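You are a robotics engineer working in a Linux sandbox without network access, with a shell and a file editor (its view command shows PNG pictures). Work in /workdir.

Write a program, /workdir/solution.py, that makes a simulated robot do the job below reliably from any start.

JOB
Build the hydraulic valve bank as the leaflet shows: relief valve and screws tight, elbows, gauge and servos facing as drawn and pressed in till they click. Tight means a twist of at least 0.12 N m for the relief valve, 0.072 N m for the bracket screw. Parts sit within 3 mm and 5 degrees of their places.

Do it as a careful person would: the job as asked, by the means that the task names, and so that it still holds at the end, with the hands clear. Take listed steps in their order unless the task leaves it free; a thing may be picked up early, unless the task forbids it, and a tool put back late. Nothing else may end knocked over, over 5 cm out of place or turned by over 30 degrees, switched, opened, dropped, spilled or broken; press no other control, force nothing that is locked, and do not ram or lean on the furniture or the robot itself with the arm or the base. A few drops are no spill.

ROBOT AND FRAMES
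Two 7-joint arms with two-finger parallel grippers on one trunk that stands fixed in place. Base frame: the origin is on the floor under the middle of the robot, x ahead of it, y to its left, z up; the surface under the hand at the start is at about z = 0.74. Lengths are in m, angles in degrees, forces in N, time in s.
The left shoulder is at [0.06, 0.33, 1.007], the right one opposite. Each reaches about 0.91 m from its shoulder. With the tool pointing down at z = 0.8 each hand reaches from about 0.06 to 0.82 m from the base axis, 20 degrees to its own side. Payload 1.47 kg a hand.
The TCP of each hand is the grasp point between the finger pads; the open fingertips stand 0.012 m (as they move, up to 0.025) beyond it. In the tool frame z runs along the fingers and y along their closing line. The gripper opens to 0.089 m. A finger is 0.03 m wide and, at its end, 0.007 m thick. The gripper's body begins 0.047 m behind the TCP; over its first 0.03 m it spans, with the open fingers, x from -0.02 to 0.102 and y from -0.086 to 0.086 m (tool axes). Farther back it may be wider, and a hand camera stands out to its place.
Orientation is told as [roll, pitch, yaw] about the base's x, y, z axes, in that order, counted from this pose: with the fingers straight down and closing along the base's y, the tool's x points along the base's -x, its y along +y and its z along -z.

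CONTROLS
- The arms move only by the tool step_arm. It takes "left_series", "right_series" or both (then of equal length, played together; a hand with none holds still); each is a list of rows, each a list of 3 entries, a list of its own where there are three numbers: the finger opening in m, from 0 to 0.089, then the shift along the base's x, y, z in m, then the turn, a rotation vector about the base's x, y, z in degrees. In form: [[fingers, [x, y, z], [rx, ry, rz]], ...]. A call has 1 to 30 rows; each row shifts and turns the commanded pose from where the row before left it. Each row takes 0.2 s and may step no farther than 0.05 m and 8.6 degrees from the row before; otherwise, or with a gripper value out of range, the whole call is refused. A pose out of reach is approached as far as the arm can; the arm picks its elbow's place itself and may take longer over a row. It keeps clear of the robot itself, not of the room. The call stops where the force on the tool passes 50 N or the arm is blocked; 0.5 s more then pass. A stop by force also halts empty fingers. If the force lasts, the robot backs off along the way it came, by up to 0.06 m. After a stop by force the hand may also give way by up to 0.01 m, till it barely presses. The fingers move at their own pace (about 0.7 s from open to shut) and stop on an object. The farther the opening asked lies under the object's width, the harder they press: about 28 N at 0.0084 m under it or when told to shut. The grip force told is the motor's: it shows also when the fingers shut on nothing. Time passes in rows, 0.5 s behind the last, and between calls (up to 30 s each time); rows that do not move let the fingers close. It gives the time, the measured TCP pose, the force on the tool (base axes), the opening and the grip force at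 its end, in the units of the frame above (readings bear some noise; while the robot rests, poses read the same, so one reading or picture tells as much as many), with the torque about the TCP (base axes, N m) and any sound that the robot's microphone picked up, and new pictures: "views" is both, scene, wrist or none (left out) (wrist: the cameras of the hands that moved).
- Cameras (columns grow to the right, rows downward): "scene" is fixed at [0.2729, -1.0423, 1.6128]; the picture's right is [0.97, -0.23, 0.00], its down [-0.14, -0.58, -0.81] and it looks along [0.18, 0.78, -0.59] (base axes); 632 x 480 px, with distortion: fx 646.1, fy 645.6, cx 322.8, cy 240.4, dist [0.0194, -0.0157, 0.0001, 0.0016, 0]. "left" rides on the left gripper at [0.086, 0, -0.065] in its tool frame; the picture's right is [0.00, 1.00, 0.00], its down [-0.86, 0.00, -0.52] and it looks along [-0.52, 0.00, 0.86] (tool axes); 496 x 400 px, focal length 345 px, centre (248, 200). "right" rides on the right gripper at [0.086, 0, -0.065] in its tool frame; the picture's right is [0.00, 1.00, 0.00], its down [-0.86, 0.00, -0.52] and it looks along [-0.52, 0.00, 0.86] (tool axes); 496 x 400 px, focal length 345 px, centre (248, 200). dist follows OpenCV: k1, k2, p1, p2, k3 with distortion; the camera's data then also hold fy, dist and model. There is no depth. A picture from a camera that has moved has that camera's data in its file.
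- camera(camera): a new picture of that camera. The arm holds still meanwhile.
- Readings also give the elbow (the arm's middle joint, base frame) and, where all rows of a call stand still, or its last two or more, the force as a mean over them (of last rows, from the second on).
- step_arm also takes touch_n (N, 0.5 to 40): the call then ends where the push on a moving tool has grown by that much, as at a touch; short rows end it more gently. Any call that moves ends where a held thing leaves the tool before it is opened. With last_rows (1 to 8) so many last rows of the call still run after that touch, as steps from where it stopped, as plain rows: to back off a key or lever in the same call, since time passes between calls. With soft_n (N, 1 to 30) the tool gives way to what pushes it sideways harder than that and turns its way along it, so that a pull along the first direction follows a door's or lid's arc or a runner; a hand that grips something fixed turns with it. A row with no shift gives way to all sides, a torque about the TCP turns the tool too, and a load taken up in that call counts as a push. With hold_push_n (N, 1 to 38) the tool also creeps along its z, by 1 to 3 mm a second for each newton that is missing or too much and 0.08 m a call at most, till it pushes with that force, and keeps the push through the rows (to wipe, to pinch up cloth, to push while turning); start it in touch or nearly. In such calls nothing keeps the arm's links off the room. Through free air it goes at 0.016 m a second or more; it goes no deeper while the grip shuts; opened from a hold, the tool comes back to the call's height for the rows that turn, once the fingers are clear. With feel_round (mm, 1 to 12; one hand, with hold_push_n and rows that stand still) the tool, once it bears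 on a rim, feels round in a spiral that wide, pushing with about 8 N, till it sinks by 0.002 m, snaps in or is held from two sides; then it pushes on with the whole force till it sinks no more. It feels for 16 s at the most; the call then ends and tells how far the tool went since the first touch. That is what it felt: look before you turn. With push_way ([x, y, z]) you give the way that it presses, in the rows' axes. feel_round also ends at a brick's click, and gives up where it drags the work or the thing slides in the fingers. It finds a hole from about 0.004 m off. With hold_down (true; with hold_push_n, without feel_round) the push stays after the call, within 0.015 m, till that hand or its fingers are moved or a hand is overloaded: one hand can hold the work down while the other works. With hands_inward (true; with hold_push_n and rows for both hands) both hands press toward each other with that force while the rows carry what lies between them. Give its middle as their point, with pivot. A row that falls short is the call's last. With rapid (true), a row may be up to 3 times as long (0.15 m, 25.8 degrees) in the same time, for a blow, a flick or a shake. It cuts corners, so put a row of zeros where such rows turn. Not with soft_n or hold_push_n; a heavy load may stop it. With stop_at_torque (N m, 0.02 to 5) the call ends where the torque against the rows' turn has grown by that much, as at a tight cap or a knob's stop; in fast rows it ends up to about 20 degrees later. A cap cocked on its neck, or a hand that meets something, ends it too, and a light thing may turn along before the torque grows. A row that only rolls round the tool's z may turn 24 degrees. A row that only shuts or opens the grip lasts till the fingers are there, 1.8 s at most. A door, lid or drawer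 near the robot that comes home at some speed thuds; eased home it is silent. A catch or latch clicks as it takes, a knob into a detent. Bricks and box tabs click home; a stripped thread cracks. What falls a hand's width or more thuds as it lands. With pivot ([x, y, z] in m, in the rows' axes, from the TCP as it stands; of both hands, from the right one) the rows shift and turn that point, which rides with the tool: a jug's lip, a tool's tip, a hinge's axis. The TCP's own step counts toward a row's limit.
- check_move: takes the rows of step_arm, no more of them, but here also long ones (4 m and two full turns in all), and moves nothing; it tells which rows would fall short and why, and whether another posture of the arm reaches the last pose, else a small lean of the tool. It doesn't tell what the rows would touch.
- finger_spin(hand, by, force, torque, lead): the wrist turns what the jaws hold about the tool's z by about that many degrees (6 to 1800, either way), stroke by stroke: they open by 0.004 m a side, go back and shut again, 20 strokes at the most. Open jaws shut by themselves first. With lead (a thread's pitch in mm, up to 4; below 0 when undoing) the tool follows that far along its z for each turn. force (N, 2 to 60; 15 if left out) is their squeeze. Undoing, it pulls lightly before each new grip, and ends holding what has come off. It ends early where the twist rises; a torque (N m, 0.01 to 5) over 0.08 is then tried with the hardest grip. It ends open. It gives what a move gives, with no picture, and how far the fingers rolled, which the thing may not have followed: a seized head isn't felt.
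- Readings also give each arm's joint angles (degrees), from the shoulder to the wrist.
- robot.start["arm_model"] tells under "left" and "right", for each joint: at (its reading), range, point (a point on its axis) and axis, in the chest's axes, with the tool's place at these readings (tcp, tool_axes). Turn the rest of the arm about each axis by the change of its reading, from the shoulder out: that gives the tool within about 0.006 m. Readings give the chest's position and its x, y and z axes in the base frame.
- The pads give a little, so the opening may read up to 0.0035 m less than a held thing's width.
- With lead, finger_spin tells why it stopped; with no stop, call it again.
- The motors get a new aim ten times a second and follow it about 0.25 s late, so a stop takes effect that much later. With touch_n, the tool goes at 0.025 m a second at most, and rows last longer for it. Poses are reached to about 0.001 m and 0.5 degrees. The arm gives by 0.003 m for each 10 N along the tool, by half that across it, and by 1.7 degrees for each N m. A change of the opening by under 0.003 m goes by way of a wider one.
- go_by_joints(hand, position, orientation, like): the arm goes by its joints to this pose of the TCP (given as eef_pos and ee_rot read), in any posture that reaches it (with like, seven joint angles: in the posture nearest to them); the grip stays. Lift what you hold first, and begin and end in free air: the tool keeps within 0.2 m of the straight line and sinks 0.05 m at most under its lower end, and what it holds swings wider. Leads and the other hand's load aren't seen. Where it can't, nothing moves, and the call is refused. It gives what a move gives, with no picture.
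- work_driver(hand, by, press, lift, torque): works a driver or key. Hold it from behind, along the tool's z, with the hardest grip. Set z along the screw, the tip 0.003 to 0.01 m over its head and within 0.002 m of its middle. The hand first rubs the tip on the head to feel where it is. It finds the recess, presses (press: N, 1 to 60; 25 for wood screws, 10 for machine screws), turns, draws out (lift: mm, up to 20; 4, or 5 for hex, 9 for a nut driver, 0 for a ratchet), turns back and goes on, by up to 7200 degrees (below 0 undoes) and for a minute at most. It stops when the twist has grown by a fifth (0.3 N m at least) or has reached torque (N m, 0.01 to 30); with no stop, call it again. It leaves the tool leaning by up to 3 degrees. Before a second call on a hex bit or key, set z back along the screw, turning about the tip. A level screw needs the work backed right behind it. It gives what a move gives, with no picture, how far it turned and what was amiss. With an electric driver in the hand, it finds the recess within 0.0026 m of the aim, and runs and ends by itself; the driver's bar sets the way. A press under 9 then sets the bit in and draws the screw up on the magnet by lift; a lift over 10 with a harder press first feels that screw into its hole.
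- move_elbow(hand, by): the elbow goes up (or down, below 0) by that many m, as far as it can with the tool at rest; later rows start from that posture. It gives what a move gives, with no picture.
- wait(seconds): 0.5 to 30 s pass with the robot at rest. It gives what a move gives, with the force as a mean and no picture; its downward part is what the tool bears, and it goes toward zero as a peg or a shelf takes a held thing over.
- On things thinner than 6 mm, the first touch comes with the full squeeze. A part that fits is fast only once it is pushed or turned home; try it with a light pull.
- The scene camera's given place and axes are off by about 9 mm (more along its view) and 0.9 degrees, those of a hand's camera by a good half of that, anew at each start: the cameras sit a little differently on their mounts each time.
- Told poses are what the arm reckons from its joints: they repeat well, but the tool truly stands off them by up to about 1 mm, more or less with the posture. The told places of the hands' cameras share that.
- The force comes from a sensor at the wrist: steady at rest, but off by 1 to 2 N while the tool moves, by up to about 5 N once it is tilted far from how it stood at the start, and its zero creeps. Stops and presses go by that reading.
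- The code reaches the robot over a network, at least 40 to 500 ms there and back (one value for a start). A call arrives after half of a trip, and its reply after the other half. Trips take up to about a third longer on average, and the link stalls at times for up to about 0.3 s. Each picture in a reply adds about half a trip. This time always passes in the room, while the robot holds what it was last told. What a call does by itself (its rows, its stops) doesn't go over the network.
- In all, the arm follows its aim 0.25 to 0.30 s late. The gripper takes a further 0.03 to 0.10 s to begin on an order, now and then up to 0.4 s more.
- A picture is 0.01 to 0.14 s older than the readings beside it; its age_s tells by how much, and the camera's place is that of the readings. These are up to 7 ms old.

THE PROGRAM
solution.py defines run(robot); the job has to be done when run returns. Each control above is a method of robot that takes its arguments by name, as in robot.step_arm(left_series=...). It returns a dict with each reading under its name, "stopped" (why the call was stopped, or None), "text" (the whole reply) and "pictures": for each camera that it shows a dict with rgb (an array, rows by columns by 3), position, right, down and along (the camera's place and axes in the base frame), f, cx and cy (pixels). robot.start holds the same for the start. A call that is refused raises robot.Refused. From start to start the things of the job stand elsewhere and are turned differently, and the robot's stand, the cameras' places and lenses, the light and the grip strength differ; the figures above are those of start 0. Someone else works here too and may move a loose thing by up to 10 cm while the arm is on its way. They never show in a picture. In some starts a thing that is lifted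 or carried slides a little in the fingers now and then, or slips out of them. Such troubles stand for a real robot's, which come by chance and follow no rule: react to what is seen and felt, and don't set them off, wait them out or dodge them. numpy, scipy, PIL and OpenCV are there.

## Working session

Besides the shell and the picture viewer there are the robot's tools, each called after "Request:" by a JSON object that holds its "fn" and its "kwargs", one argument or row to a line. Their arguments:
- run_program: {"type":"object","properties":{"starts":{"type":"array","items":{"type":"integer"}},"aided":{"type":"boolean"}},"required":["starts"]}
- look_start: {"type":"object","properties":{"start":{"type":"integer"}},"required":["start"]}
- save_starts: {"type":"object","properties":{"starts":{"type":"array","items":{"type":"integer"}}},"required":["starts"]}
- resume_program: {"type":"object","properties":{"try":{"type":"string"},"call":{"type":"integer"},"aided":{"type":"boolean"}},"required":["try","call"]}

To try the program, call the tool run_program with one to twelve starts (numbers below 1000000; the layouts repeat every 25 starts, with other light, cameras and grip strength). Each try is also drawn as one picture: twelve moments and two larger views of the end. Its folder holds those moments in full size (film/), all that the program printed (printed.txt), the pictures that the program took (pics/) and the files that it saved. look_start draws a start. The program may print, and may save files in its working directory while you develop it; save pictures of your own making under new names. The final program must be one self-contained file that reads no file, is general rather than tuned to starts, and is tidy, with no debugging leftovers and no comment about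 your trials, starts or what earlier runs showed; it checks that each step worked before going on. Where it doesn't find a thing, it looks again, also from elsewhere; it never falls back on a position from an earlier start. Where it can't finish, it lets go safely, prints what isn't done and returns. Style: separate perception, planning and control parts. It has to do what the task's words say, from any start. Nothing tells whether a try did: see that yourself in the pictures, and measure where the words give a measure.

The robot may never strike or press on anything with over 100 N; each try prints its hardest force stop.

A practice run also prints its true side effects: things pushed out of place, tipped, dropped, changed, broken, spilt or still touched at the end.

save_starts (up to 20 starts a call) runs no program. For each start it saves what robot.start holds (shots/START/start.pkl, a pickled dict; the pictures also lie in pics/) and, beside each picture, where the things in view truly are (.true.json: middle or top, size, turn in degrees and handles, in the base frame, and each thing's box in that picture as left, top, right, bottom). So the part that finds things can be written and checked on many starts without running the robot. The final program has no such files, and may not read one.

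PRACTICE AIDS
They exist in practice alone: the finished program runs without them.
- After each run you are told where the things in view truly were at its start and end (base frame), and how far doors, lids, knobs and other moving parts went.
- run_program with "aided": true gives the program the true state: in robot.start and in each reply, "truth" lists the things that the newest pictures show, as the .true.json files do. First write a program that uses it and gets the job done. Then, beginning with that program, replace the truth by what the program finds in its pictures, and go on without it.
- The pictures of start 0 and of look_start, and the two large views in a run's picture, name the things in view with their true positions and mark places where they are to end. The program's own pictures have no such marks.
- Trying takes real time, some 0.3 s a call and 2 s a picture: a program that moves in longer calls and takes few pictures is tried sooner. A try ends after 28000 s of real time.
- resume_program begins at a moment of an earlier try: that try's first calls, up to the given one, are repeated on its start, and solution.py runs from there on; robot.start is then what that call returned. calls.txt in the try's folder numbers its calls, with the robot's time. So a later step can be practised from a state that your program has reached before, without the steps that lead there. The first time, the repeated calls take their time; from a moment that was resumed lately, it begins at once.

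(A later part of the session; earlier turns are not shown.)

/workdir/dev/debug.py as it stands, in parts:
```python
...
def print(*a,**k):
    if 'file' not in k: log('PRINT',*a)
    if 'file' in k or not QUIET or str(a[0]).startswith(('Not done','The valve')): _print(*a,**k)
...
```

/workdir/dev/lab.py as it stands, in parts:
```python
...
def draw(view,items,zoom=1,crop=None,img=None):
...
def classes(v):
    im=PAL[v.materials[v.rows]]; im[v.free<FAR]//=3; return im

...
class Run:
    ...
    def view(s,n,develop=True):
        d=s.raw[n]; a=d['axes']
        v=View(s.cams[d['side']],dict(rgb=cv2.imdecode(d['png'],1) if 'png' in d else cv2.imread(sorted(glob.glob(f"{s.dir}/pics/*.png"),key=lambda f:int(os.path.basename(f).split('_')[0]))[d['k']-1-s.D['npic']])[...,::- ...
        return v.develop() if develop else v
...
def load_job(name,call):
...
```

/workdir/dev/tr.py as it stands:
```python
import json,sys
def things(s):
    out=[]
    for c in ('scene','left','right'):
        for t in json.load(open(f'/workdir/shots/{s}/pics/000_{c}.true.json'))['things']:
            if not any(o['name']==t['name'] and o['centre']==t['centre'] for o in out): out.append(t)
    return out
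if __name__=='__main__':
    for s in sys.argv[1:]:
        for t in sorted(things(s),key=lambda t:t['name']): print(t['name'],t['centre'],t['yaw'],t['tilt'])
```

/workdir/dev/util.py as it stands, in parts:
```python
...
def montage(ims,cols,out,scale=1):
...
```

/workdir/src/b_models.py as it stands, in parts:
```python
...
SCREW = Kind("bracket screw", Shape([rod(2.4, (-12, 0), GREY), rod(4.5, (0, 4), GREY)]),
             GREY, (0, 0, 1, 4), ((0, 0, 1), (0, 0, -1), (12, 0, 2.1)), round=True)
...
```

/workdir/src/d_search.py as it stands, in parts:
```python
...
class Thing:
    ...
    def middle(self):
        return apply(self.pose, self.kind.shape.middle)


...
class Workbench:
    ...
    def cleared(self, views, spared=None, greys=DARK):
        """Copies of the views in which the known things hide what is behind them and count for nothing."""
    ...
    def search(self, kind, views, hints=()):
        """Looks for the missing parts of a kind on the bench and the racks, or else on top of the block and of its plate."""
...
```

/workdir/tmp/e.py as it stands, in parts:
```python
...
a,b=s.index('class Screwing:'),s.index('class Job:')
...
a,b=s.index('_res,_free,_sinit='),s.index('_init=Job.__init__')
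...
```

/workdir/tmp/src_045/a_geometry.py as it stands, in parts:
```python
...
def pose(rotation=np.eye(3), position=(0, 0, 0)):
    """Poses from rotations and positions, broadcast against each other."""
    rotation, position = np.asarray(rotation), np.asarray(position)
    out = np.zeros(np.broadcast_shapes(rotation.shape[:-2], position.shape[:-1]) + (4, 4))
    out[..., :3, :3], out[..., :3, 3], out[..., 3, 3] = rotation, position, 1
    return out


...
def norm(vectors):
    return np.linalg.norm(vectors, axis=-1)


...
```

View /workdir/tmp/a.png

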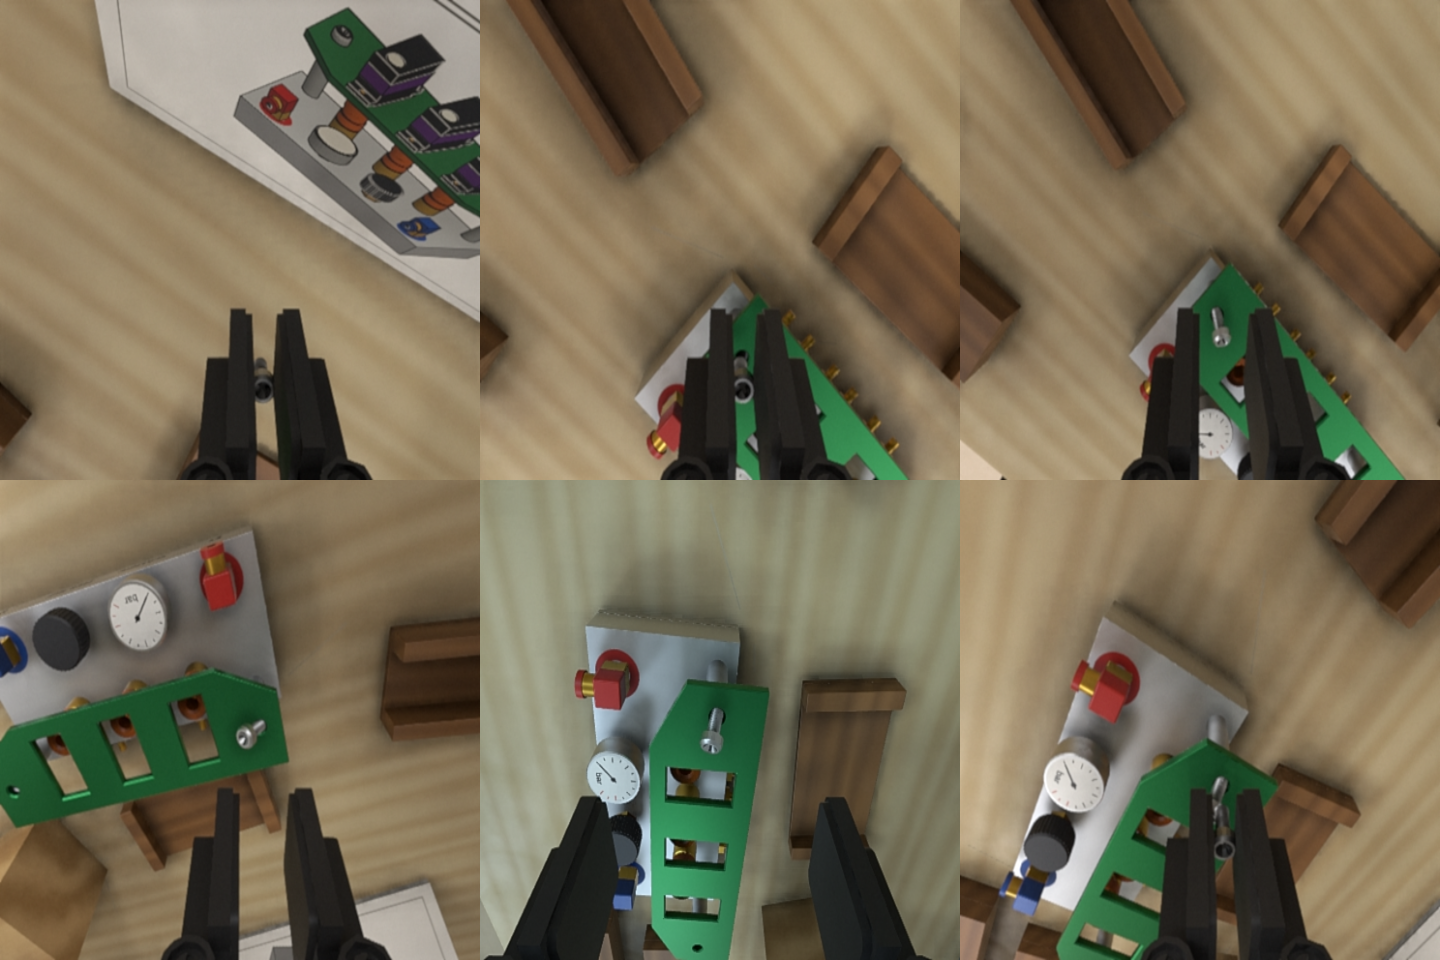

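```bash
cd /workdir && cat dev/lab.py && cat src/c_views.py
```

```text
import pickle,glob,time,sys,json,os
sys.path.insert(0,'/workdir/dev')
from util import montage
from tr import things as true_things
for f in sorted(glob.glob('/workdir/src/[a-z]_*.py')): exec(compile(open(f).read(),f,'exec'))
np.set_printoptions(precision=2,suppress=True,linewidth=170)
STARTS=[0,4,8,11,12,13,14,15,16,17,19,20,23,24]
def rawlog(s):
    L=pickle.load(open(glob.glob(f'/workdir/runs/02[12]_start{s}/log.pkl')[0],'rb'))
    for l in L: l['pic']['rgb']=cv2.imdecode(l['pic']['rgb'],1)
    return L
def load7():
    L=pickle.load(open('/workdir/runs/007_start7/log.pkl','rb')); cams={h:Camera() for h in ('left','right')}
    V=[View(cams[l['hand']],l['pic'],pose(l['R'],l['p']),l['gap']) for l in L]
    cams['left'].calibrate(V[:4]); cams['right'].calibrate(V[33:37])
    return cams,V
def draw(view,items,zoom=1,crop=None,img=None):
    im=(view.rgb if img is None else img).astype(np.uint8)
    o=np.zeros(2)
    if crop is not None:
        c,r=crop; u=view.project(np.asarray(c))[0]; o=np.round(u-r); im=cv2.warpAffine(im,np.float32([[1,0,-o[0]],[0,1,-o[1]]]),(2*r,2*r))
    im=cv2.resize(im,None,fx=zoom,fy=zoom,interpolation=cv2.INTER_CUBIC)
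    for sh,w in items:
        p=view.edge_offsets(sh,w,0)[0]
        for u in (view.project(p)[0]-o+0.5)*zoom-0.5: cv2.circle(im,tuple(np.round(u*8).astype(int).tolist()),6,(0,255,255),-1,cv2.LINE_AA,3)
    return im
PAL=np.array([(200,180,130),(120,60,20),(255,220,0),(255,120,0),(255,0,0),(0,60,255),(170,0,220),(0,170,0),(20,20,20),(0,220,220),(128,128,128),(128,128,128),(128,128,128)],np.uint8)
def classes(v):
    im=PAL[v.materials[v.rows]]; im[v.free<FAR]//=3; return im

def survey(s):
    """calibrated cameras and (undeveloped) survey views, plus truth"""
    L=rawlog(s); cams={h:Camera() for h in ('left','right')}; V={h:[] for h in cams}; T=[]
    for h in cams:
        ls=[l for l in L if l['hand']==h]
        vs=[View(cams[h],l['pic'],l['tcp'],l['gap']) for l in ls]
        cams[h].calibrate(vs[:3])
        V[h]=[v for v,l in zip(vs,ls) if l['tag']=='survey']
        cams[h].learn_bench(V[h])
    for l in L:
        for t in l['truth'] or []:
            if not any(o['name']==t['name'] and np.allclose(o['centre'],t['centre'],atol=0.003) for o in T): T.append(t)
    return cams,V,T

KINDS={k.name:k for k in PARTS+(BLOCK,STAND)}
class Run:
    def __init__(s,name):
        s.dir=glob.glob(f'/workdir/runs/{name}')[0]; s.D=pickle.load(open(s.dir+'/log.pkl','rb')); s.cams={}
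        for h,(m,b) in s.D['cams'].items(): c=Camera(); c.mount,c.bench=m,b; s.cams[h]=c
        s.raw={v['n']:v for v in s.D['views']}; s.fits=s.D['fits']
    def view(s,n,develop=True):
        d=s.raw[n]; a=d['axes']
        v=View(s.cams[d['side']],dict(rgb=cv2.imdecode(d['png'],1) if 'png' in d else cv2.imread(sorted(glob.glob(f"{s.dir}/pics/*.png"),key=lambda f:int(os.path.basename(f).split('_')[0]))[d['k']-1-s.D['npic']])[...,::-1].copy(),right=a[:,0],down=a[:,1],along=a[:,2],f=d['f'],cx=d['c'][0]+.5,cy=d['c'][1]+.5),d['tool'],d['gap']); v.n=n; v.truth=d['truth']; v.side=d['side']
        return v.develop() if develop else v
    def thing(s,i):
        f=s.fits[i]; k=KINDS[f['kind']]
        if k is BLOCK and f['fitted']:
            k=replace(BLOCK,shape=Shape(BLOCK.shape.solids+[so.moved(pose(position=np.multiply(se.place,MM))) for se in SEATS if se.name in f['fitted'] for so in se.kind.shape.solids]))
        return Thing(k,f['pose'],f['merit'])
    def show(s,i,cls=True,size=240,k=0):
        t=s.thing(i); v=s.view(s.fits[i]['views'][k]); r=int(min(250,max(30,1.7*t.kind.shape.radius*v.focal/v.project(t.middle)[1])))
        out=[draw(v,[(t.kind.shape,t.pose)],zoom=size/2/r,crop=(t.middle,r))]
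        if cls: out.append(draw(v,[],zoom=size/2/r,crop=(t.middle,r),img=classes(v)))
        out=[cv2.resize(o,(size,size)) for o in out]
        cv2.putText(out[0],f"{i} {t.merit:.2f}",(2,14),0,.5,(255,255,255),2); cv2.putText(out[0],f"{i} {t.merit:.2f}",(2,14),0,.5,(0,0,0),1)
        return out

def load_job(name,call):
    import io,zlib
    D=pickle.load(open(f"/workdir/runs/{name.replace('_','_start')}/log.pkl",'rb'))['states']; n=max(k for k in D if k<=call)
    SH={f'k{i}':k for i,k in enumerate(PARTS+(BLOCK,STAND))}|{f's{i}':s for i,s in enumerate(SEATS)}
    class Un(pickle.Unpickler):
        def persistent_load(s,n): return None if n=='robot' else globals()[n[1:]] if n[0]=='c' else SH[n]
    job=Un(io.BytesIO(zlib.decompress(D[n]))).load(); done,job.bench.fitted=job.bench.fitted,[]
    for seat in done: job.bench.fit(seat)
    job.__dict__.setdefault('setbacks',0)
    return job
# ======================================================================================
# Perception
# ======================================================================================

# Each material's log(red/green), log(green/blue) and log(brightness) against the bench's: mean, spread, share.
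PALETTE = (
    (BENCH, (0.00, -0.01, 0.07), (0.023, 0.040, 0.13), 10.5),
    (BENCH, (0.03, 0.03, -0.19), (0.023, 0.038, 0.25), 1.8),
    (WOOD, (0.14, 0.08, -0.43), (0.037, 0.076, 0.33), 0.5),
    (WOOD, (0.20, 0.15, -0.39), (0.033, 0.062, 0.17), 0.9),
    (WOOD, (0.22, 0.24, -0.92), (0.039, 0.074, 0.34), 0.6),
    (BRASS, (0.09, 0.35, -0.02), (0.062, 0.194, 0.30), 0.2),
    (BRASS, (0.18, 0.68, -0.36), (0.034, 0.148, 0.21), 0.5),
    (BRASS, (0.25, 0.99, -0.53), (0.041, 0.209, 0.25), 0.3),
    (ORANGE, (0.54, 0.70, -0.65), (0.033, 0.128, 0.25), 0.4),
    (ORANGE, (0.45, 0.42, -0.36), (0.044, 0.112, 0.22), 0.6),
    (RED, (0.80, -0.18, -0.68), (0.135, 0.044, 0.17), 0.3),
    (RED, (1.05, -0.11, -0.90), (0.104, 0.046, 0.12), 0.6),
    (RED, (0.82, 0.10, -1.23), (0.158, 0.109, 0.31), 0.2),
    (BLUE, (-0.16, -0.45, -0.55), (0.133, 0.267, 0.53), 0.1),
    (BLUE, (-0.48, -0.80, -0.40), (0.091, 0.061, 0.15), 0.9),
    (PURPLE, (0.58, -1.11, -1.04), (0.060, 0.060, 0.27), 0.8),
    (PURPLE, (0.41, -0.80, -0.88), (0.176, 0.227, 0.49), 0.2),
    (GREEN, (-0.54, 0.18, -0.31), (0.239, 0.195, 0.29), 0.2),
    (GREEN, (-1.01, 0.35, -0.33), (0.072, 0.043, 0.15), 0.8),
    (DARK, (0.02, -0.07, -1.13), (0.055, 0.164, 0.29), 0.6),
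    (DARK, (-0.08, -0.24, -0.90), (0.030, 0.045, 0.20), 1.4),
    (PALE, (-0.10, -0.24, 0.29), (0.020, 0.033, 0.20), 1.9),
    (PALE, (-0.07, -0.17, -0.27), (0.028, 0.041, 0.33), 0.3),
    (GREY, (-0.09, -0.25, -0.45), (0.030, 0.045, 0.13), 0.5))
TINT_STEPS = (0.008, 0.016, 0.05)
SUREST = 3.0
FAR = 9.0


def sample(image, pixels):
    """Values of an image between its pixels."""
    flat = pixels.reshape(len(pixels), -1, 2).astype(np.float32)
    values = cv2.remap(np.float32(image), flat, None, cv2.INTER_LINEAR, borderMode=cv2.BORDER_REPLICATE)
    return values.reshape(pixels.shape[:-1] + image.shape[2:])


def lookup(image, pixels):
    """Values of an image at the nearest pixels; the border stands for all beyond it."""
    u = np.clip(np.rint(pixels[..., 0]), 0, image.shape[1] - 1).astype(int)
    v = np.clip(np.rint(pixels[..., 1]), 0, image.shape[0] - 1).astype(int)
    return image[v, u]


def log_colour(rgb, scale=1.0):
    logs = np.log(rgb / scale + 0.06)
    return np.stack([logs[..., 0] - logs[..., 1], logs[..., 1] - logs[..., 2], logs[..., 1]], -1)


def material_odds(tints):
    """For each tint, the log odds of each material, and the likeliest material."""
    weights = np.full((MIRROR + 1, len(tints)), 1e-6)
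    for material, mean, width, share in PALETTE:
        weights[material] += share / np.prod(width) * (1 + (((tints - mean) / width) ** 2).sum(-1) / 8) ** -5.5
    total, greys = weights.sum(0), weights[DARK:MIRROR].sum(0)
    weights[[DARK, PALE]] += weights[GREY]
    likeliest = weights[:GREY].argmax(0)
    weights[GREY] = greys
    odds = np.log(weights / (np.maximum(total - weights, 0) + 0.02))
    odds[GREY] += 2
    odds[STEEL], odds[MIRROR] = np.maximum(odds[PALE], 0), 0
    return np.clip(odds.T, -SUREST, SUREST), likeliest


class Camera:
    """A hand camera: how it truly sits on its mount, and how the bench looks to it."""

    def __init__(self):
        self.mount = np.zeros(6)
        self.bench = np.float32([160, 136, 100])

    def learn_bench(self, views):
        """Takes the yellowest of the common colours for the bench's."""
        rgb = cv2.resize(np.vstack([view.rgb[:280] for view in views]).astype(np.float32), None, None, 0.25, 0.25, cv2.INTER_AREA)
        rgb = rgb[(rgb.min(2) > 35) & (rgb.max(2) < 250)]
        tints, bins = np.log(rgb[:, :2] / rgb[:, 1:]), np.arange(-0.3, 0.9, 0.01)
        counts = cv2.GaussianBlur(np.histogram2d(*tints.T, bins=(bins, bins))[0], (0, 0), 1.5)
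        peaks = (counts == cv2.dilate(counts, np.ones((5, 5)))) & (counts > 0.03 * counts.max())
        common = bins[np.argwhere(peaks)] + 0.005
        tint = common[np.argmax(common @ [-1.2, 1] + 0.02 * np.log(counts[peaks]))]
        self.bench = np.median(rgb[norm(tints - tint) < 0.03], 0)

    @staticmethod
    def finger_edges(gap):
        """Points on the sharp edges of both fingers, and the edges' directions, in the tool frame."""
        edges = (((-14.7, 0, -25), (-14.7, 0, -4), 10), ((-11, 0, 0), (11, 0, 0), 10),
                 ((15.7, 3, -0.75), (15.7, 6, -0.75), 5), ((15.7, 7, -2), (15.7, 7, -9), 6))
        points = np.vstack([np.linspace(a, b, n) for a, b, n in edges]) * MM + [0, gap / 2, finger_reach(gap)]
        ways = np.vstack([np.tile(unit(np.subtract(b, a)), (n, 1)) for a, b, n in edges])
        return np.vstack([points, points * [1, -1, 1]]), np.vstack([ways, ways * [-1, 1, -1]])

    def calibrate(self, views):
        """Finds the mount's error from where the fingers show in pictures at several openings."""
        def project(view, points, mount):
            local = (points - CAMERA_PLACE - mount[:3]) @ CAMERA_AXES @ Rotation.from_rotvec(mount[3:]).as_matrix()
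            return local[..., :2] / local[..., 2:] * view.focal + view.centre

        def edges(view, mount):
            points, ways = self.finger_edges(view.gap)
            pixels = project(view, points, mount)
            return points, pixels, unit(project(view, points + 1e-4 * ways, mount) - pixels)[:, ::-1] * [1, -1]

        def measure(view, reach):
            points, pixels, out = edges(view, self.mount)
            grey, steps, out = view.rgb.mean(2), np.arange(-reach, reach + 0.1, 0.25), out[:, None]
            line = pixels[:, None] + steps[:, None] * out
            rise = sample(grey, line + 0.75 * out) - sample(grey, line - 0.75 * out)
            rise *= sample(grey, line - 2.5 * out) < 0.6 * sample(grey, line + 2.5 * out)
            weight = np.clip(rise - 0.6 * rise.max(1, keepdims=True), 1e-9, None)
            found = pixels + out[:, 0] * (weight @ steps / weight.sum(1))[:, None]
            return view, points, found, out[:, 0] * (rise.max(1, keepdims=True) > 6)

        def misses(mount):
            return np.concatenate([((project(view, points, mount) - found) * out).sum(1)
                                   for view, points, found, out in measured] + [mount[3:] * 120])

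        shifts = np.array(list(itertools.product(np.arange(-15, 16) * MM, repeat=3)))
        contrast = 0
        for view in views:
            grey = np.log(cv2.GaussianBlur(view.rgb.mean(2), (0, 0), 1.5) + 10)
            points, _, out = edges(view, np.zeros(6))
            pixels = project(view, points - shifts[:, None], np.zeros(6))
            contrast += np.clip(sample(grey, pixels + 3 * out) - sample(grey, pixels - 3 * out), -0.5, 0.5).sum(1)
        self.mount = np.r_[shifts[contrast.argmax()], 0, 0, 0]
        for reach in (5, 3, 2.5):
            measured = [measure(view, reach) for view in views]
            self.mount = least_squares(misses, self.mount, x_scale=MM, loss="soft_l1", f_scale=0.4).x


class View:
    """One picture of a hand camera. Depths are counted along the camera's axis."""

    def __init__(self, camera, picture, tool, gap):
        self.camera, self.tool, self.gap = camera, tool, gap
        self.rgb = np.asarray(picture["rgb"], np.uint8)
        self.told_axes = np.transpose([picture["right"], picture["down"], picture["along"]])
        self.focal, self.centre = picture["f"], np.array([picture["cx"], picture["cy"]]) - 0.5
        self.size = np.array(self.rgb.shape[1::-1])

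    def develop(self):
        """Places the view by the camera's calibration, and gives each pixel its row in a table of tints."""
        self.eye = apply(self.tool, CAMERA_PLACE + self.camera.mount[:3])
        self.axes = self.told_axes @ Rotation.from_rotvec(self.camera.mount[3:]).as_matrix()
        self.free = np.pad(np.full(self.size[::-1] - 4, FAR, np.float32), 2)
        self.free = self.behind(Shape(finger_solids(self.gap)), self.tool).free
        tints = self.tints().reshape(-1, 3)
        _, first, rows = np.unique(np.rint(tints / TINT_STEPS) @ [1, 1e3, 1e6], return_index=True, return_inverse=True)
        self.rows = rows.reshape(self.size[::-1]).astype(np.min_scalar_type(len(first)))
        odds, materials = material_odds(tints[first])
        # The last row is for pixels that are explained already.
        self.odds = np.vstack([odds, np.r_[np.full(MIRROR, -SUREST / 2), 0]]).astype(np.float16)
        self.materials = np.uint8(np.r_[materials, MIRROR])
        self.yellow = np.r_[tints[first, 1] - tints[first, 0] > -0.05, False]
        return self

    def tints(self):
        """The colour of each pixel, reckoned against the bench nearby."""
        def spread(image):
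            small = cv2.resize(image, None, fx=0.125, fy=0.125, interpolation=cv2.INTER_AREA)
            return cv2.resize(cv2.GaussianBlur(small, (0, 0), 4), tuple(self.size))

        rgb = cv2.GaussianBlur(np.float32(self.rgb), (0, 0), 0.6)
        colour = log_colour(rgb, self.camera.bench)
        like_bench = np.exp(-(colour[..., 0] / 0.06) ** 2 - (colour[..., 1] / 0.1) ** 2) * (self.free == FAR)
        level = rgb[..., 1] / self.camera.bench[1]
        usual = ((like_bench * level).sum() + 500) / (like_bench.sum() + 500)
        light = (spread(like_bench * level) + 0.03 * usual) / (spread(like_bench) + 0.03)
        return log_colour(rgb, self.camera.bench * np.float32(np.maximum(light, 0.75 * usual))[..., None])

    def copy(self):
        view = copy.copy(self)
        view.rows = self.rows.copy()
        return view

    def shows(self, materials):
        return np.isin(self.materials, materials)[self.rows]

    def chance(self, colour):
        return (1 / (1 + np.exp(-1.5 * np.float32(self.odds[:, colour]))))[self.rows]

    def odds_at(self, pixels, colours):
        return self.odds[lookup(self.rows, pixels), colours]

    def project(self, points):
        local = (points - self.eye) @ self.axes
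        depth = np.maximum(local[..., 2], 1e-3)
        return local[..., :2] / depth[..., None] * self.focal + self.centre, depth

    def rays(self, pixels):
        return (pixels - self.centre) / self.focal @ self.axes[:, :2].T + self.axes[:, 2]

    def on_plane(self, pixels, height):
        rays = self.rays(pixels)
        return self.eye + rays * ((height - self.eye[2]) / np.minimum(rays[..., 2], -1e-3))[..., None]

    def sees(self, points):
        pixels, depth = self.project(points)
        return depth < lookup(self.free, pixels)

    def cast(self, shape, where, pixels):
        rays = self.rays(pixels.reshape(-1, 2)) @ where[:3, :3]
        depth, colour = shape.cast(apply(inverse(where), self.eye), rays)
        return depth.reshape(pixels.shape[:-1]), colour.reshape(pixels.shape[:-1])

    def frame(self, shape, where):
        """The corners of the pixel box round a body."""
        pixels = self.project(apply(where, shape.corners))[0]
        return np.clip([pixels.min(0) - 2, pixels.max(0) + 3], 0, self.size).astype(int)

    def behind(self, shape, where):
        """This view with all that a body hides left out."""
        view = copy.copy(self)
        (left, top), (right, bottom) = self.frame(shape, where)
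        if right > left and bottom > top:
            depth = self.cast(shape, where, np.mgrid[left:right:2, top:bottom:2].T + 0.5)[0]
            depth = cv2.erode(np.minimum(depth, FAR).repeat(2, 0).repeat(2, 1), np.ones((3, 3)))[:bottom - top, :right - left]
            view.free = self.free.copy()
            view.free[top:bottom, left:right] = np.minimum(self.free[top:bottom, left:right], depth)
        return view

    def drawing(self, shape, where, border):
        """A body's colours in the pixels round it, and those pixels."""
        low, high = self.frame(shape, where)
        (left, top), (right, bottom) = np.maximum(low - border, 0), np.minimum(high + border, self.size)
        stride = 1 + (right - left) * (bottom - top) // 15000
        depth, colour = (layer.repeat(stride, 0).repeat(stride, 1)[:bottom - top, :right - left] for layer in
                         self.cast(shape, where, np.mgrid[left:right:stride, top:bottom:stride].T + (stride - 1) / 2))
        return colour, np.s_[top:bottom, left:right]

    def surroundings(self, shape, where):
        """The materials that show just outside a body's outline."""
        width = int(np.clip(2.5 * MM * self.focal / self.project(apply(where, shape.middle))[1], 3, 8))
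        colour, window = self.drawing(shape, where, width)
        apart = cv2.distanceTransform(np.uint8(colour == NOTHING), cv2.DIST_L2, 3)
        return self.materials[self.rows[window]][(apart > width / 3) & (apart <= width) & (self.free[window] == FAR)]

    def paint_out(self, shape, where, greys=DARK):
        """Makes the pixels that a body explains count for nothing else: those of its own colours, and the greys from `greys` on."""
        colour, window = self.drawing(shape, where, 5)
        shown = self.materials[self.rows[window]]
        for own in np.unique(colour[colour != NOTHING]):
            near = cv2.dilate(np.uint8(colour == own), np.ones((9, 9))) > 0
            self.rows[window][near & ((shown == own) | (shown >= greys))] = len(self.materials) - 1

    def match(self, shape, where, shifts=np.zeros((1, 3)), grain=20):
        """For each shift of a body, the summed odds of its colours and the area in sight, in square mm."""
        middle = apply(where, shape.middle)
        centre, distance = self.project(middle)
        pixels = self.project(apply(where, shape.corners))[0]
        (left, top), (right, bottom) = pixels.min(0), pixels.max(0)
        step = np.sqrt((right - left) * (bottom - top)) / grain
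        pixels = np.mgrid[left + step / 2:right:step, top + step / 2:bottom:step].reshape(2, -1).T
        depth, colour = self.cast(shape, where, pixels)
        telling = (colour != NOTHING) & (colour != MIRROR)
        moved, farther = self.project(middle + shifts)
        pixels = pixels[telling] + (moved - centre)[:, None]
        seen = depth[telling] + (farther - distance)[:, None] < lookup(self.free, pixels)
        area = (step * distance / self.focal / MM) ** 2
        return (self.odds_at(pixels, colour[telling]) * seen).sum(1, np.float32) * area, seen.sum(1) * area

    def edge_offsets(self, shape, where, reach):
        """Points on a body's outlines, their normals in the picture, and how far off the picture has them.

        With a reach (pixels) the materials' odds tell; without, the nearest step in colour does.
        """
        distance = self.project(apply(where, shape.middle))[1]
        spacing = max(2.5 * distance / self.focal, shape.radius / 14)
        points, ways = shape.outline(apply(inverse(where), self.eye), spacing)
        points, ways = apply(where, points), ways @ where[:3, :3].T
        pixels, depth = self.project(points)
        normals = unit(self.project(points + 1e-4 * ways)[0] - pixels)[:, ::-1] * [1, -1]
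        beside = pixels[:, None] + np.array([[-0.5], [0.5]]) * normals[:, None]
        nearest, colours = self.cast(shape, where, beside)
        keep = (colours[:, 0] != colours[:, 1]) & (nearest.min(1) > depth - 4.5 * MM)
        keep &= lookup(self.free, pixels[:, None] + np.array([[-2], [2]]) * normals[:, None]).min(1) > depth - 2 * MM
        points, pixels, normals, depth = points[keep], pixels[keep], normals[keep], depth[keep]
        if not len(points):
            return points, normals, depth, depth

        def line(steps):
            return pixels[:, None] + steps[:, None] * normals[:, None]

        if reach:
            stride = max(1, reach / 4)
            steps = np.arange(-4, 5)
            colours = self.cast(shape, where, line(np.arange(-8.5, 9) * stride))[1]
            colours[colours == NOTHING] = MIRROR
            spots = line(np.arange(-4.5, 5) * stride)
            seen = lookup(self.free, spots) > depth[:, None] - 2 * MM
            score = np.transpose([(self.odds_at(spots, colours[:, 4 - k:14 - k]) * seen).sum(1, np.float32) for k in steps])
            chance = np.exp((score - score.max(1, keepdims=True)) / 2)
            chance /= chance.sum(1, keepdims=True)
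            offset = chance @ steps
            doubt = chance @ steps ** 2 - offset ** 2
            return points, normals, offset * stride, np.clip(1 / (doubt + 0.5) - 0.14, 0, None) / stride ** 2
        steps = np.arange(-2.5, 2.6, 0.5)
        profile = sample(self.rgb, line(np.arange(-3, 3.1, 0.5)))
        slopes = profile[:, 2:] - profile[:, :-2]
        slope = (slopes * unit(slopes[:, 3:-3].sum(1))[:, None]).sum(2)
        peak = (slope * np.exp(-(steps / 3) ** 2)).max(1)
        chance = np.clip(slope * np.exp(-(steps / 4) ** 2) - 0.55 * peak[:, None], 1e-9, None)
        return points, normals, chance @ steps / chance.sum(1), 3 * peak ** 2 / (peak ** 2 + 200)


def refine(shape, where, views, play, axes=np.eye(3), reaches=(6, 4, 4, 0, 0, 0)):
    """Draws a body's outlines onto the pictures.

    `play` tells how far it may be off along the columns of `axes` (mm) and about them (degrees).
    """
    stiffness = 1 / np.r_[np.multiply(play[:3], MM), np.radians(play[3:])] ** 2
    total = np.zeros(6)
    for reach in reaches:
        pivot = apply(where, shape.middle)
        rows, offsets, weights = [], [], []
        for view in views:
            points, normals, offset, weight = view.edge_offsets(shape, where, reach)
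            pixels, depth = view.project(points)
            slant = -((pixels - view.centre) * normals).sum(1)
            pull = np.c_[normals * view.focal, slant] @ view.axes.T / depth[:, None]
            rows.append(np.c_[pull @ axes, np.cross(points - pivot, pull) @ axes])
            offsets.append(offset)
            weights.append(weight * 0.25)
        rows, offsets, weights = np.vstack(rows), np.concatenate(offsets), np.concatenate(weights)
        step, trust = np.zeros(6), 1
        for _ in range(4):
            weighted = rows.T * weights * trust
            step = np.linalg.solve(weighted @ rows + np.diag(stiffness), weighted @ offsets - stiffness * total)
            trust = 1 / (1 + ((rows @ step - offsets) / (reach / 3 or 0.6)) ** 2)
        total += step
        rotation = Rotation.from_rotvec(axes @ step[3:]).as_matrix()
        where = pose(rotation, pivot + axes @ step[:3] - rotation @ pivot) @ where
    return where


def search(shape, poses, views, shifts, keep):
    """The poses, each at its best shift, that explain the pictures best."""
    scores = np.array([sum(view.match(shape, where, shifts)[0] for view in views) for where in poses])
    return [shifted(poses[i], shifts[scores[i].argmax()]) for i in np.argsort(-scores.max(1))[:keep]]
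```

```bash
cd /workdir && sed -n 95,219p src/b_models.py
```

```text
@dataclass(eq=False)
class Kind:
    """A kind of thing. Its z axis points up when it is fitted."""
    name: str
    shape: Shape
    colour: int                  # the colour that it is spotted by,
    mark: tuple                  # where the patch of that colour is, and its radius
    rests: tuple = ((0, 0, 1),)  # its directions that may point up when it lies on the bench
    round: bool = False
    floors: tuple = (0,)         # heights over the bench that it may lie at


ALONG_Y = turn(X, -90)
BLOCK_TOP = 21.3
POSTS = ((-67, 50), (67, 50))
BORES = ((-36, 38), (0, 38), (36, 38))

BLOCK = Kind("valve block", Shape([
    box((-80, 80), (-14, 60.3), (-BLOCK_TOP, -0.3), MIRROR), box((-80, 80), (-14, 60.3), (-0.3, 0), PALE),
    *[solid for x, colour in ((-61, RED), (61, BLUE)) for solid in (
        rod(10.9, (0, 0.05), colour, (x, 0)), rod(6.4, (0, 0.1), PALE, (x, 0)), rod(3.3, (0, 0.15), DARK, (x, 0)))],
    *[rod(5.1, (0, 32), MIRROR, at) for at in POSTS],
    *[rod(5.3, (0, 0.1), DARK, at) for at in BORES],
    rod(4.4, (0, 0.1), DARK, (21, 0)), rod(3.4, (0, 0.1), DARK, (-21, 0)),
    *[rod(3.5, (60.3, 71), BRASS, (x + side, 11.4), ALONG_Y) for x, _ in BORES for side in (-7, 7)]]),
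    BLUE, (61, 0, 0, 10))

STAND = Kind("tool stand", Shape([
    box((-57, 140), (-33, 33), (0, 70), MIRROR), rod(11, (90, 126), BRASS), rod(14, (126, 195), BRASS),
    box((68, 98), (-15, 30), (70, 116), MIRROR), box((64, 102), (-21, 21), (116, 225), GREEN)]),
    BRASS, (0, 0, 155, 14))

PLATE = Kind("servo plate", Shape([
    box((-44.4, 44.4), (-23.6, -16.4), (0, 4), GREEN), box((-44.4, 44.4), (15.6, 23.6), (0, 4), GREEN),
    box((-27.6, -8.2), (-23.6, 23.6), (0, 4), GREEN), box((8.2, 27.6), (-23.6, 23.6), (0, 4), GREEN),
    Solid([(44.4, -23.6), (52, -23.6), (77.5, -8.8), (77.5, 23.6), (44.4, 23.6)], (0, 4), GREEN),
    Solid([(-44.4, 23.6), (-77.5, 23.6), (-77.5, -8.8), (-52, -23.6), (-44.4, -23.6)], (0, 4), GREEN),
    *[rod(3.2, (4, 4.1), MIRROR, (x, 4.1)) for x, _ in POSTS]]),
    GREEN, (0, 3, 4, 40), floors=(14, 4))

PLATE_REST = (box((-58, 58), (-42, 42), (0, 14), WOOD), box((-41, 41), (-42, 42), (0, 5), WOOD))  # its ribs, and its floor

SERVO = Kind("servo", Shape([
    box((-7.25, 7.25), (-14.6, 14.6), (-8.2, 21), DARK), box((-7.25, 7.25), (-21, 21), (0, 2.1), DARK),
    box((-7.4, 7.4), (-14.75, 14.75), (6.8, 14.8), PURPLE),
    rod(2.7, (-14, -8.2), BRASS, (0, -7.1)), rod(4.2, (21, 21.2), PALE, (0, -7.1))]),
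    PURPLE, (0, 0, 10.8, 10), ((1, 0, 0), (-1, 0, 0), (0, 0, -1)))

SERVO_MARKS = Shape([box((-7.25, 7.25), (-14.6, 14.6), (-8.2, 21), MIRROR), *SERVO.shape.solids[3:]])
SERVO_DOT = np.array([0, -7.1, 21.2])

RED_ELBOW, BLUE_ELBOW = (Kind(name + " elbow", Shape([
    rod(2.8, (-10, 0), BRASS), box((-5.9, 5.9), (-5.9, 5.9), (0, 9.5), BRASS), box((-5.9, 5.9), (-5.9, 5.9), (9.5, 18), colour),
    rod(4.2, (-12, -5.9), BRASS, (0, -11.7), ALONG_Y), rod(5.4, (-15, -12), colour, (0, -11.7), ALONG_Y)]),
    colour, (0, -3, 13, 7), ((1, 0, 0), (-1, 0, 0), (0, -1, 0), (0, 0, -1))) for name, colour in (("red", RED), ("blue", BLUE)))

GAUGE = Kind("gauge", Shape([
    rod(2.8, (-9, 0), BRASS), rod(5, (0, 7), BRASS), rod(13.8, (7, 19), STEEL), rod(12.5, (19, 19.1), PALE)]),
    PALE, (0, 0, 16, 12), ((0, 0, 1), (0, 0, -1), (1, 0, 0)), round=True)

RELIEF = Kind("relief valve", Shape([rod(3.8, (-8, 0), BRASS), rod(6.3, (0, 8), BRASS), rod(11.2, (8, 20), DARK)]),
              DARK, (0, 0, 14, 11), ((0, 0, 1), (0, 0, -1), (1, 0, 0), (16, 0, 7.4)), round=True)

SPOOL = Kind("spool", Shape([rod(4.8, (-16, 0), BRASS), rod(7.3, (0, 10.5), BRASS), rod(3, (10.5, 16.2), BRASS)]),
             BRASS, (0, 0, 2, 8), ((0, 0, 1), (16, 0, 2.5)), round=True)

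COUPLING = Kind("coupling", Shape([rod(7.4, (0, 16.5), ORANGE), rod(3, (-0.05, 16.55), MIRROR)]),
                ORANGE, (0, 0, 8, 8), ((0, 0, 1), (1, 0, 0)), round=True)

SCREW = Kind("bracket screw", Shape([rod(2.4, (-12, 0), GREY), rod(4.5, (0, 4), GREY)]),
             GREY, (0, 0, 1, 4), ((0, 0, 1), (0, 0, -1), (12, 0, 2.1)), round=True)

PARTS = (PLATE, SERVO, RED_ELBOW, BLUE_ELBOW, COUPLING, RELIEF, GAUGE, SPOOL, SCREW)
NEEDLE = -138.6


@dataclass(eq=False)
class Seat:
    """A place on the block, in mm, and the kind of part that belongs there."""
    name: str
    kind: Kind
    place: tuple


def row(kind, y, z):
    return [Seat(f"{kind.name} {n + 1}", kind, (x, y, z)) for n, (x, _) in enumerate(BORES)]


PLATE_TOP = 36.8
SEATS = (
    Seat("relief valve", RELIEF, (21, 0, 0)), *row(SPOOL, 38, 0), *row(COUPLING, 38, 10.5),
    Seat("blue elbow", BLUE_ELBOW, (61, 0, 0)), Seat("red elbow", RED_ELBOW, (-61, 0, 0)), Seat("gauge", GAUGE, (-21, 0, 0)),
    Seat("servo plate", PLATE, (0, 45.8, PLATE_TOP - 4)),
    *[Seat(f"bracket screw {n + 1}", SCREW, (x, y, PLATE_TOP)) for n, (x, y) in enumerate(POSTS)],
    *row(SERVO, 45.2, PLATE_TOP))

CAMERA_PLACE = np.array([0.086, 0, -0.065])
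CAMERA_PITCH = 31.13
CAMERA_AXES = turn(Y, -CAMERA_PITCH) @ turn(Z, 90)
FINGER_HALF_WIDTH = 15.7


def finger_reach(gap):
    """How far the fingertips stand beyond the TCP at this opening."""
    return np.sqrt(0.055 ** 2 - (gap / 2 - 0.009) ** 2) - 0.0305


def finger_solids(gap):
    """Tip, shank, knuckle and links of each finger."""
    g, tip, width = gap / 2 / MM, finger_reach(gap) / MM, (-FINGER_HALF_WIDTH, FINGER_HALF_WIDTH)
    solids = []
    for s in (-1, 1):
        link = [(s * y, z) for y, z in ((g + 2, tip - 42), (8, -47), (8, -70), (g + 44, -70), (g + 44, -48), (g + 17, tip - 36))]
        solids += [box(width, (s * g, s * (g + 7)), (tip - 12, tip), DARK),
                   box(width, (s * g, s * (g + 13)), (tip - 42, tip - 11), DARK),
                   box((-18, 18), (s * (g + 2), s * (g + 19)), (tip - 54, tip - 30), DARK),
                   Solid(cv2.convexHull(np.float32(link))[:, 0], (-16, 16), DARK, np.array([Y, Z, X]).T)]
    return solids


HAND_BODY = Shape([
    Solid([(-21, -47), (-26, -80), (-39, -110), (-39, -160), (39, -160), (39, -110), (27, -47)], (-55, 55), PALE, turn(X, 90)),
    box((-59, -30), (-25, 25), (-127, -83), DARK),
    Solid([(30, -115), (30, -135), (104, -112), (116, -88), (82, -62), (68, -80)], (-18, 18), DARK, turn(X, 90)),
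    rod(41, (-290, -160), PALE)])
```

```bash
cd /workdir && cat > tmp/t1.py <<'EOF'
exec(open('dev/lab.py').read())
R=Run('048_start75'); job=load_job('048_75',536); b=job.bench
ns=[n for n in R.raw if 536<n<=541]; print(ns)
views=[R.view(n) for n in ns]
print([ (t['centre'],t['tilt']) for t in views[-1].truth if 'screw' in t['name']])
print([(t.kind.name,t.middle*1000) for t in b.loose])
part=[t for t in b.loose if t.kind is SCREW and t.middle[2]>0.79][0]; b.loose.remove(part)
_f=fit_at
def fit_at(kind,spot,views,*a):
    r=_f(kind,spot,views,*a); print('fit',spot*1000,a[0],round(r.merit,2),r.middle*1000,r.pose[2,:3]); F.append(r); return r
F=[]
print(b.search(SCREW,views,[part.pose]))
cl=b.cleared(views)
ims=[]
for v,c in zip(views,cl):
    ims+=[draw(v,[(SCREW.shape,f.pose) for f in F if norm(f.middle-part.middle)<0.02],4,(part.middle,45)),draw(v,[],4,(part.middle,45),img=classes(v)),draw(v,[],4,(part.middle,45),img=classes(c))]
montage(ims,3,'tmp/a.png')
EOF
python tmp/t1.py
```

```text
[539, 541]
[([0.559, -0.317, 0.748], 0)]
[('servo', array([536.44, 254.19, 746.43])), ('servo', array([606.6 , 337.89, 747.27])), ('servo', array([650.23, 248.1 , 757.63])), ('bracket screw', array([ 560.54, -316.47,  747.96])), ('bracket screw', array([589.56,  53.4 , 801.09]))]
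fit [432. -78. 753.] (0, 21.3) 0.15 [426.48 -77.86 769.29] [ 0. -0.  1.]
fit [ 524. -140.  753.] (0, 21.3) 0.25 [ 524.68 -146.92  748.02] [ 0. -0.  1.]
fit [ 520. -156.  753.] (0, 21.3) 0.3 [ 522.86 -155.69  747.98] [ 0.  0. -1.]
fit [ 512. -156.  753.] (0, 21.3) 0.33 [ 521.31 -161.38  748.02] [-0. -0. -1.]
fit [ 650. -104.  753.] (0, 21.3) 0.06 [ 644.63 -107.28  748.03] [-0.  0.  1.]
fit [ 534.  -102.   774.3] (21.3, 11.3) 0.26 [ 533.65 -107.94  769.29] [0. 0. 1.]
fit [580.  -82.  774.3] (21.3, 11.3) 0.2 [580.49 -90.49 769.36] [-0. -0.  1.]
fit [594.  -42.  774.3] (21.3, 11.3) 0.2 [594.46 -42.34 769.36] [-0.  0.  1.]
fit [548.   22.  774.3] (21.3, 11.3) 0.19 [544.7   12.55 760.46] [-0. -0.  1.]
fit [548.  -52.  774.3] (21.3, 11.3) 0.26 [539.7  -52.66 769.34] [-0.  0.  1.]
fit [548.  -46.  811.1] (58.099999999999994, 48.099999999999994) 0.25 [546.78 -51.32 806.06] [-0.  0.  1.]
fit [558.   50.  811.1] (58.099999999999994, 48.099999999999994) 0.16 [558.8   49.66 805.26] [ 0. -0.  1.]
fit [614.  -26.  811.1] (58.099999999999994, 48.099999999999994) 0.06 [617.58 -28.96 806.17] [0. 0. 1.]
fit [582.  -24.  811.1] (58.099999999999994, 48.099999999999994) 0.16 [581.26 -21.88 806.2 ] [-0. -0.  1.]
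[]
```

View /workdir/tmp/a.png

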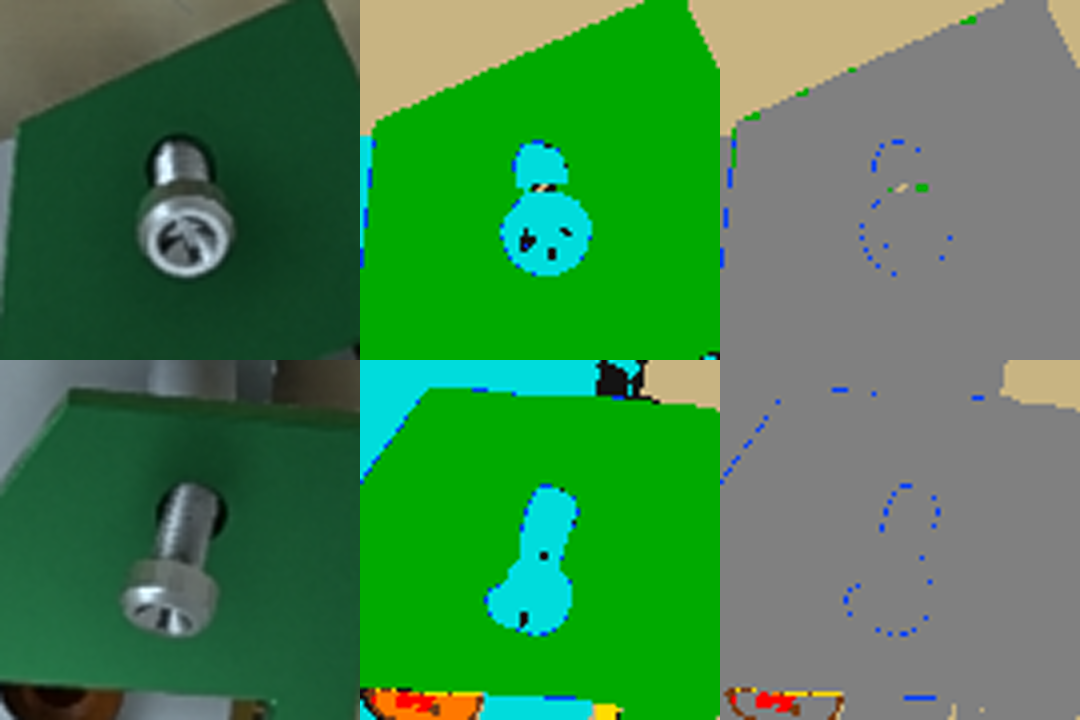

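```bash
cd /workdir && for f in runs/04[3-8]_start*/log.txt; do grep -B2 "HELD SLID" $f | grep -E "follow|SLID" | paste - - | sed -E 's/ +/ /g' | awk -v f=$(basename $(dirname $f)) '{print f, $0}' | sed -E 's/\[[^]]*\] yaw[-0-9.]+ //; s/~ follow [0-9]+ //; s/[0-9.]+ #[0-9]+ HELD.*//' ; done | cut -c1-140 | tail -70
```

```text
043_start12  676.2 #423 (v423) gauge m0.86 up[ 0 0 100] e[2.5 0.7 2.4] tyaw-91.0 tilt4	 
043_start14  708.6 #373 (v373) red elbow m0.83 up[-100 0 1] e[ 2.3 0. -4.6] tyaw-95.0 tilt90	 
043_start14 1600.0 #888 (v888) servo m0.90 up[ 1 0 100] e[ 0.1 -0.8 0.5] tyaw46.0 tilt1	
043_start5  798.6 #436 (v436) red elbow m0.80 up[-100 1 1] e[ 1.5 1.2 -7.7] tyaw-51.0 tilt90	 
043_start6  665.1 #391 (v391) red elbow m0.43 up[-100 0 0] e[0. 0.2 3. ] tyaw92.0 tilt89	 
043_start9 1517.0 #911 (v911) servo m0.88 up[-100 0 1] e[-1.4 0.8 -3. ] tyaw83.0 tilt86	
043_start9 1568.1 #941 (v941) servo m0.85 up[ 2 0 100] e[ 0.4 -0.5 0.5] tyaw-105.0 tilt1	
044_start5  746.2 #430 (v430) bracket screw m0.86 up[ 0 0 100] e[ -0.7 -134.5 43.2] tyaw104.0 tilt0	 
045_start18  746.4 #463 (v463) red elbow m0.45 up[-100 0 1] e[ 5.4 -6.3 -2.7] tyaw154.0 tilt90	 
045_start20  233.9 #154 (v154) spool m0.88 up[ 0 0 100] e[ 0.4 1.7 -2.4] tyaw-47.0 tilt0	 
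045_start21 1575.9 #922 (v922) servo m0.91 up[ 1 1 100] e[0.2 2. 0.9] tyaw-88.0 tilt2	
045_start25 2092.5 #1053 (v1053) servo m0.82 up[75 6 66] e[1. 0.1 1.6] tyaw-14.0 tilt49	
045_start26  791.5 #469 (v469) gauge m0.73 up[ 0 0 100] e[-0. 0.3 -0.5] tyaw-90.0 tilt0	 
045_start26 1119.5 #686 (v686) bracket screw m0.88 up[ 0 0 100] e[ 0.4 -0.7 -0.3] tyaw-122.0 tilt2	
046_start54 1164.2 #764 (v764) bracket screw m0.88 up[ 0 0 100] e[ 0.7 -2.4 3.8] tyaw-26.0 tilt0	
046_start54 1166.0 #766 (v766) bracket screw m0.81 up[ 0 0 100] e[ 1.4 -3.2 0.6] tyaw-26.0 tilt0	
046_start56 1115.3 #587 (v587) bracket screw m0.89 up[ 0 0 100] e[ 48.8 437.7 100. ] tyaw-100.0 tilt0	
046_start56 1118.9 #589 (v589) bracket screw m0.81 up[ 0 0 100] e[ 49.4 439.6 58.2] tyaw-100.0 tilt0	
046_start67 1697.6 #856 (v856) servo m0.91 up[ 2 -1 100] e[ 0.7 0.9 -1.9] tyaw-106.0 tilt4	
046_start72 1160.6 #745 (v745) bracket screw m0.85 up[ 0 0 100] e[ -7.6 -135.5 43.9] tyaw-169.0 tilt0	
046_start73 1388.7 #861 (v861) servo m0.74 up[ 0 1 100] e[0.4 0.9 3.4] tyaw0.0 tilt6	
047_start1  123.5 #81 (v81) gauge m0.83 up[ -2 1 100] e[-0.7 -0.9 0.6] tyaw-92.0 tilt0	 
048_start75  920.2 #489 (v489) bracket screw m0.81 up[ 0 0 100] e[-1.1 -0.8 -2. ] tyaw-25.0 tilt0	 
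048_start80 1085.0 #618 (v618) servo plate m0.97 up[ -1 0 100] e[0.6 0.2 2.6] tyaw-115.0 tilt0	
048_start83  781.6 #493 (v493) red elbow m0.43 up[-100 0 0] e[ 1.4 -13.8 8.5] tyaw102.0 tilt88	 
048_start85  821.0 #479 (v479) servo plate m0.97 up[ -1 0 100] e[-0.7 0.4 1.6] tyaw-75.0 tilt0	 
048_start85 1192.7 #703 (v703) bracket screw m0.77 up[98 9 17] e[ -18.8 -447.6 -10.7] tyaw-147.0 tilt0	
048_start85 1555.8 #935 (v935) servo m0.87 up[ 1 0 100] e[-0.4 1.6 -0.4] tyaw-95.0 tilt1	
048_start99  384.7 #245 (v245) spool m0.90 up[ -1 -1 100] e[ 0.2 0.9 -2.6] tyaw30.0 tilt0	 
048_start99  495.9 #317 (v317) coupling m0.77 up[ 1 0 100] e[-0.6 0.1 -3.3] tyaw-30.0 tilt0	 
```

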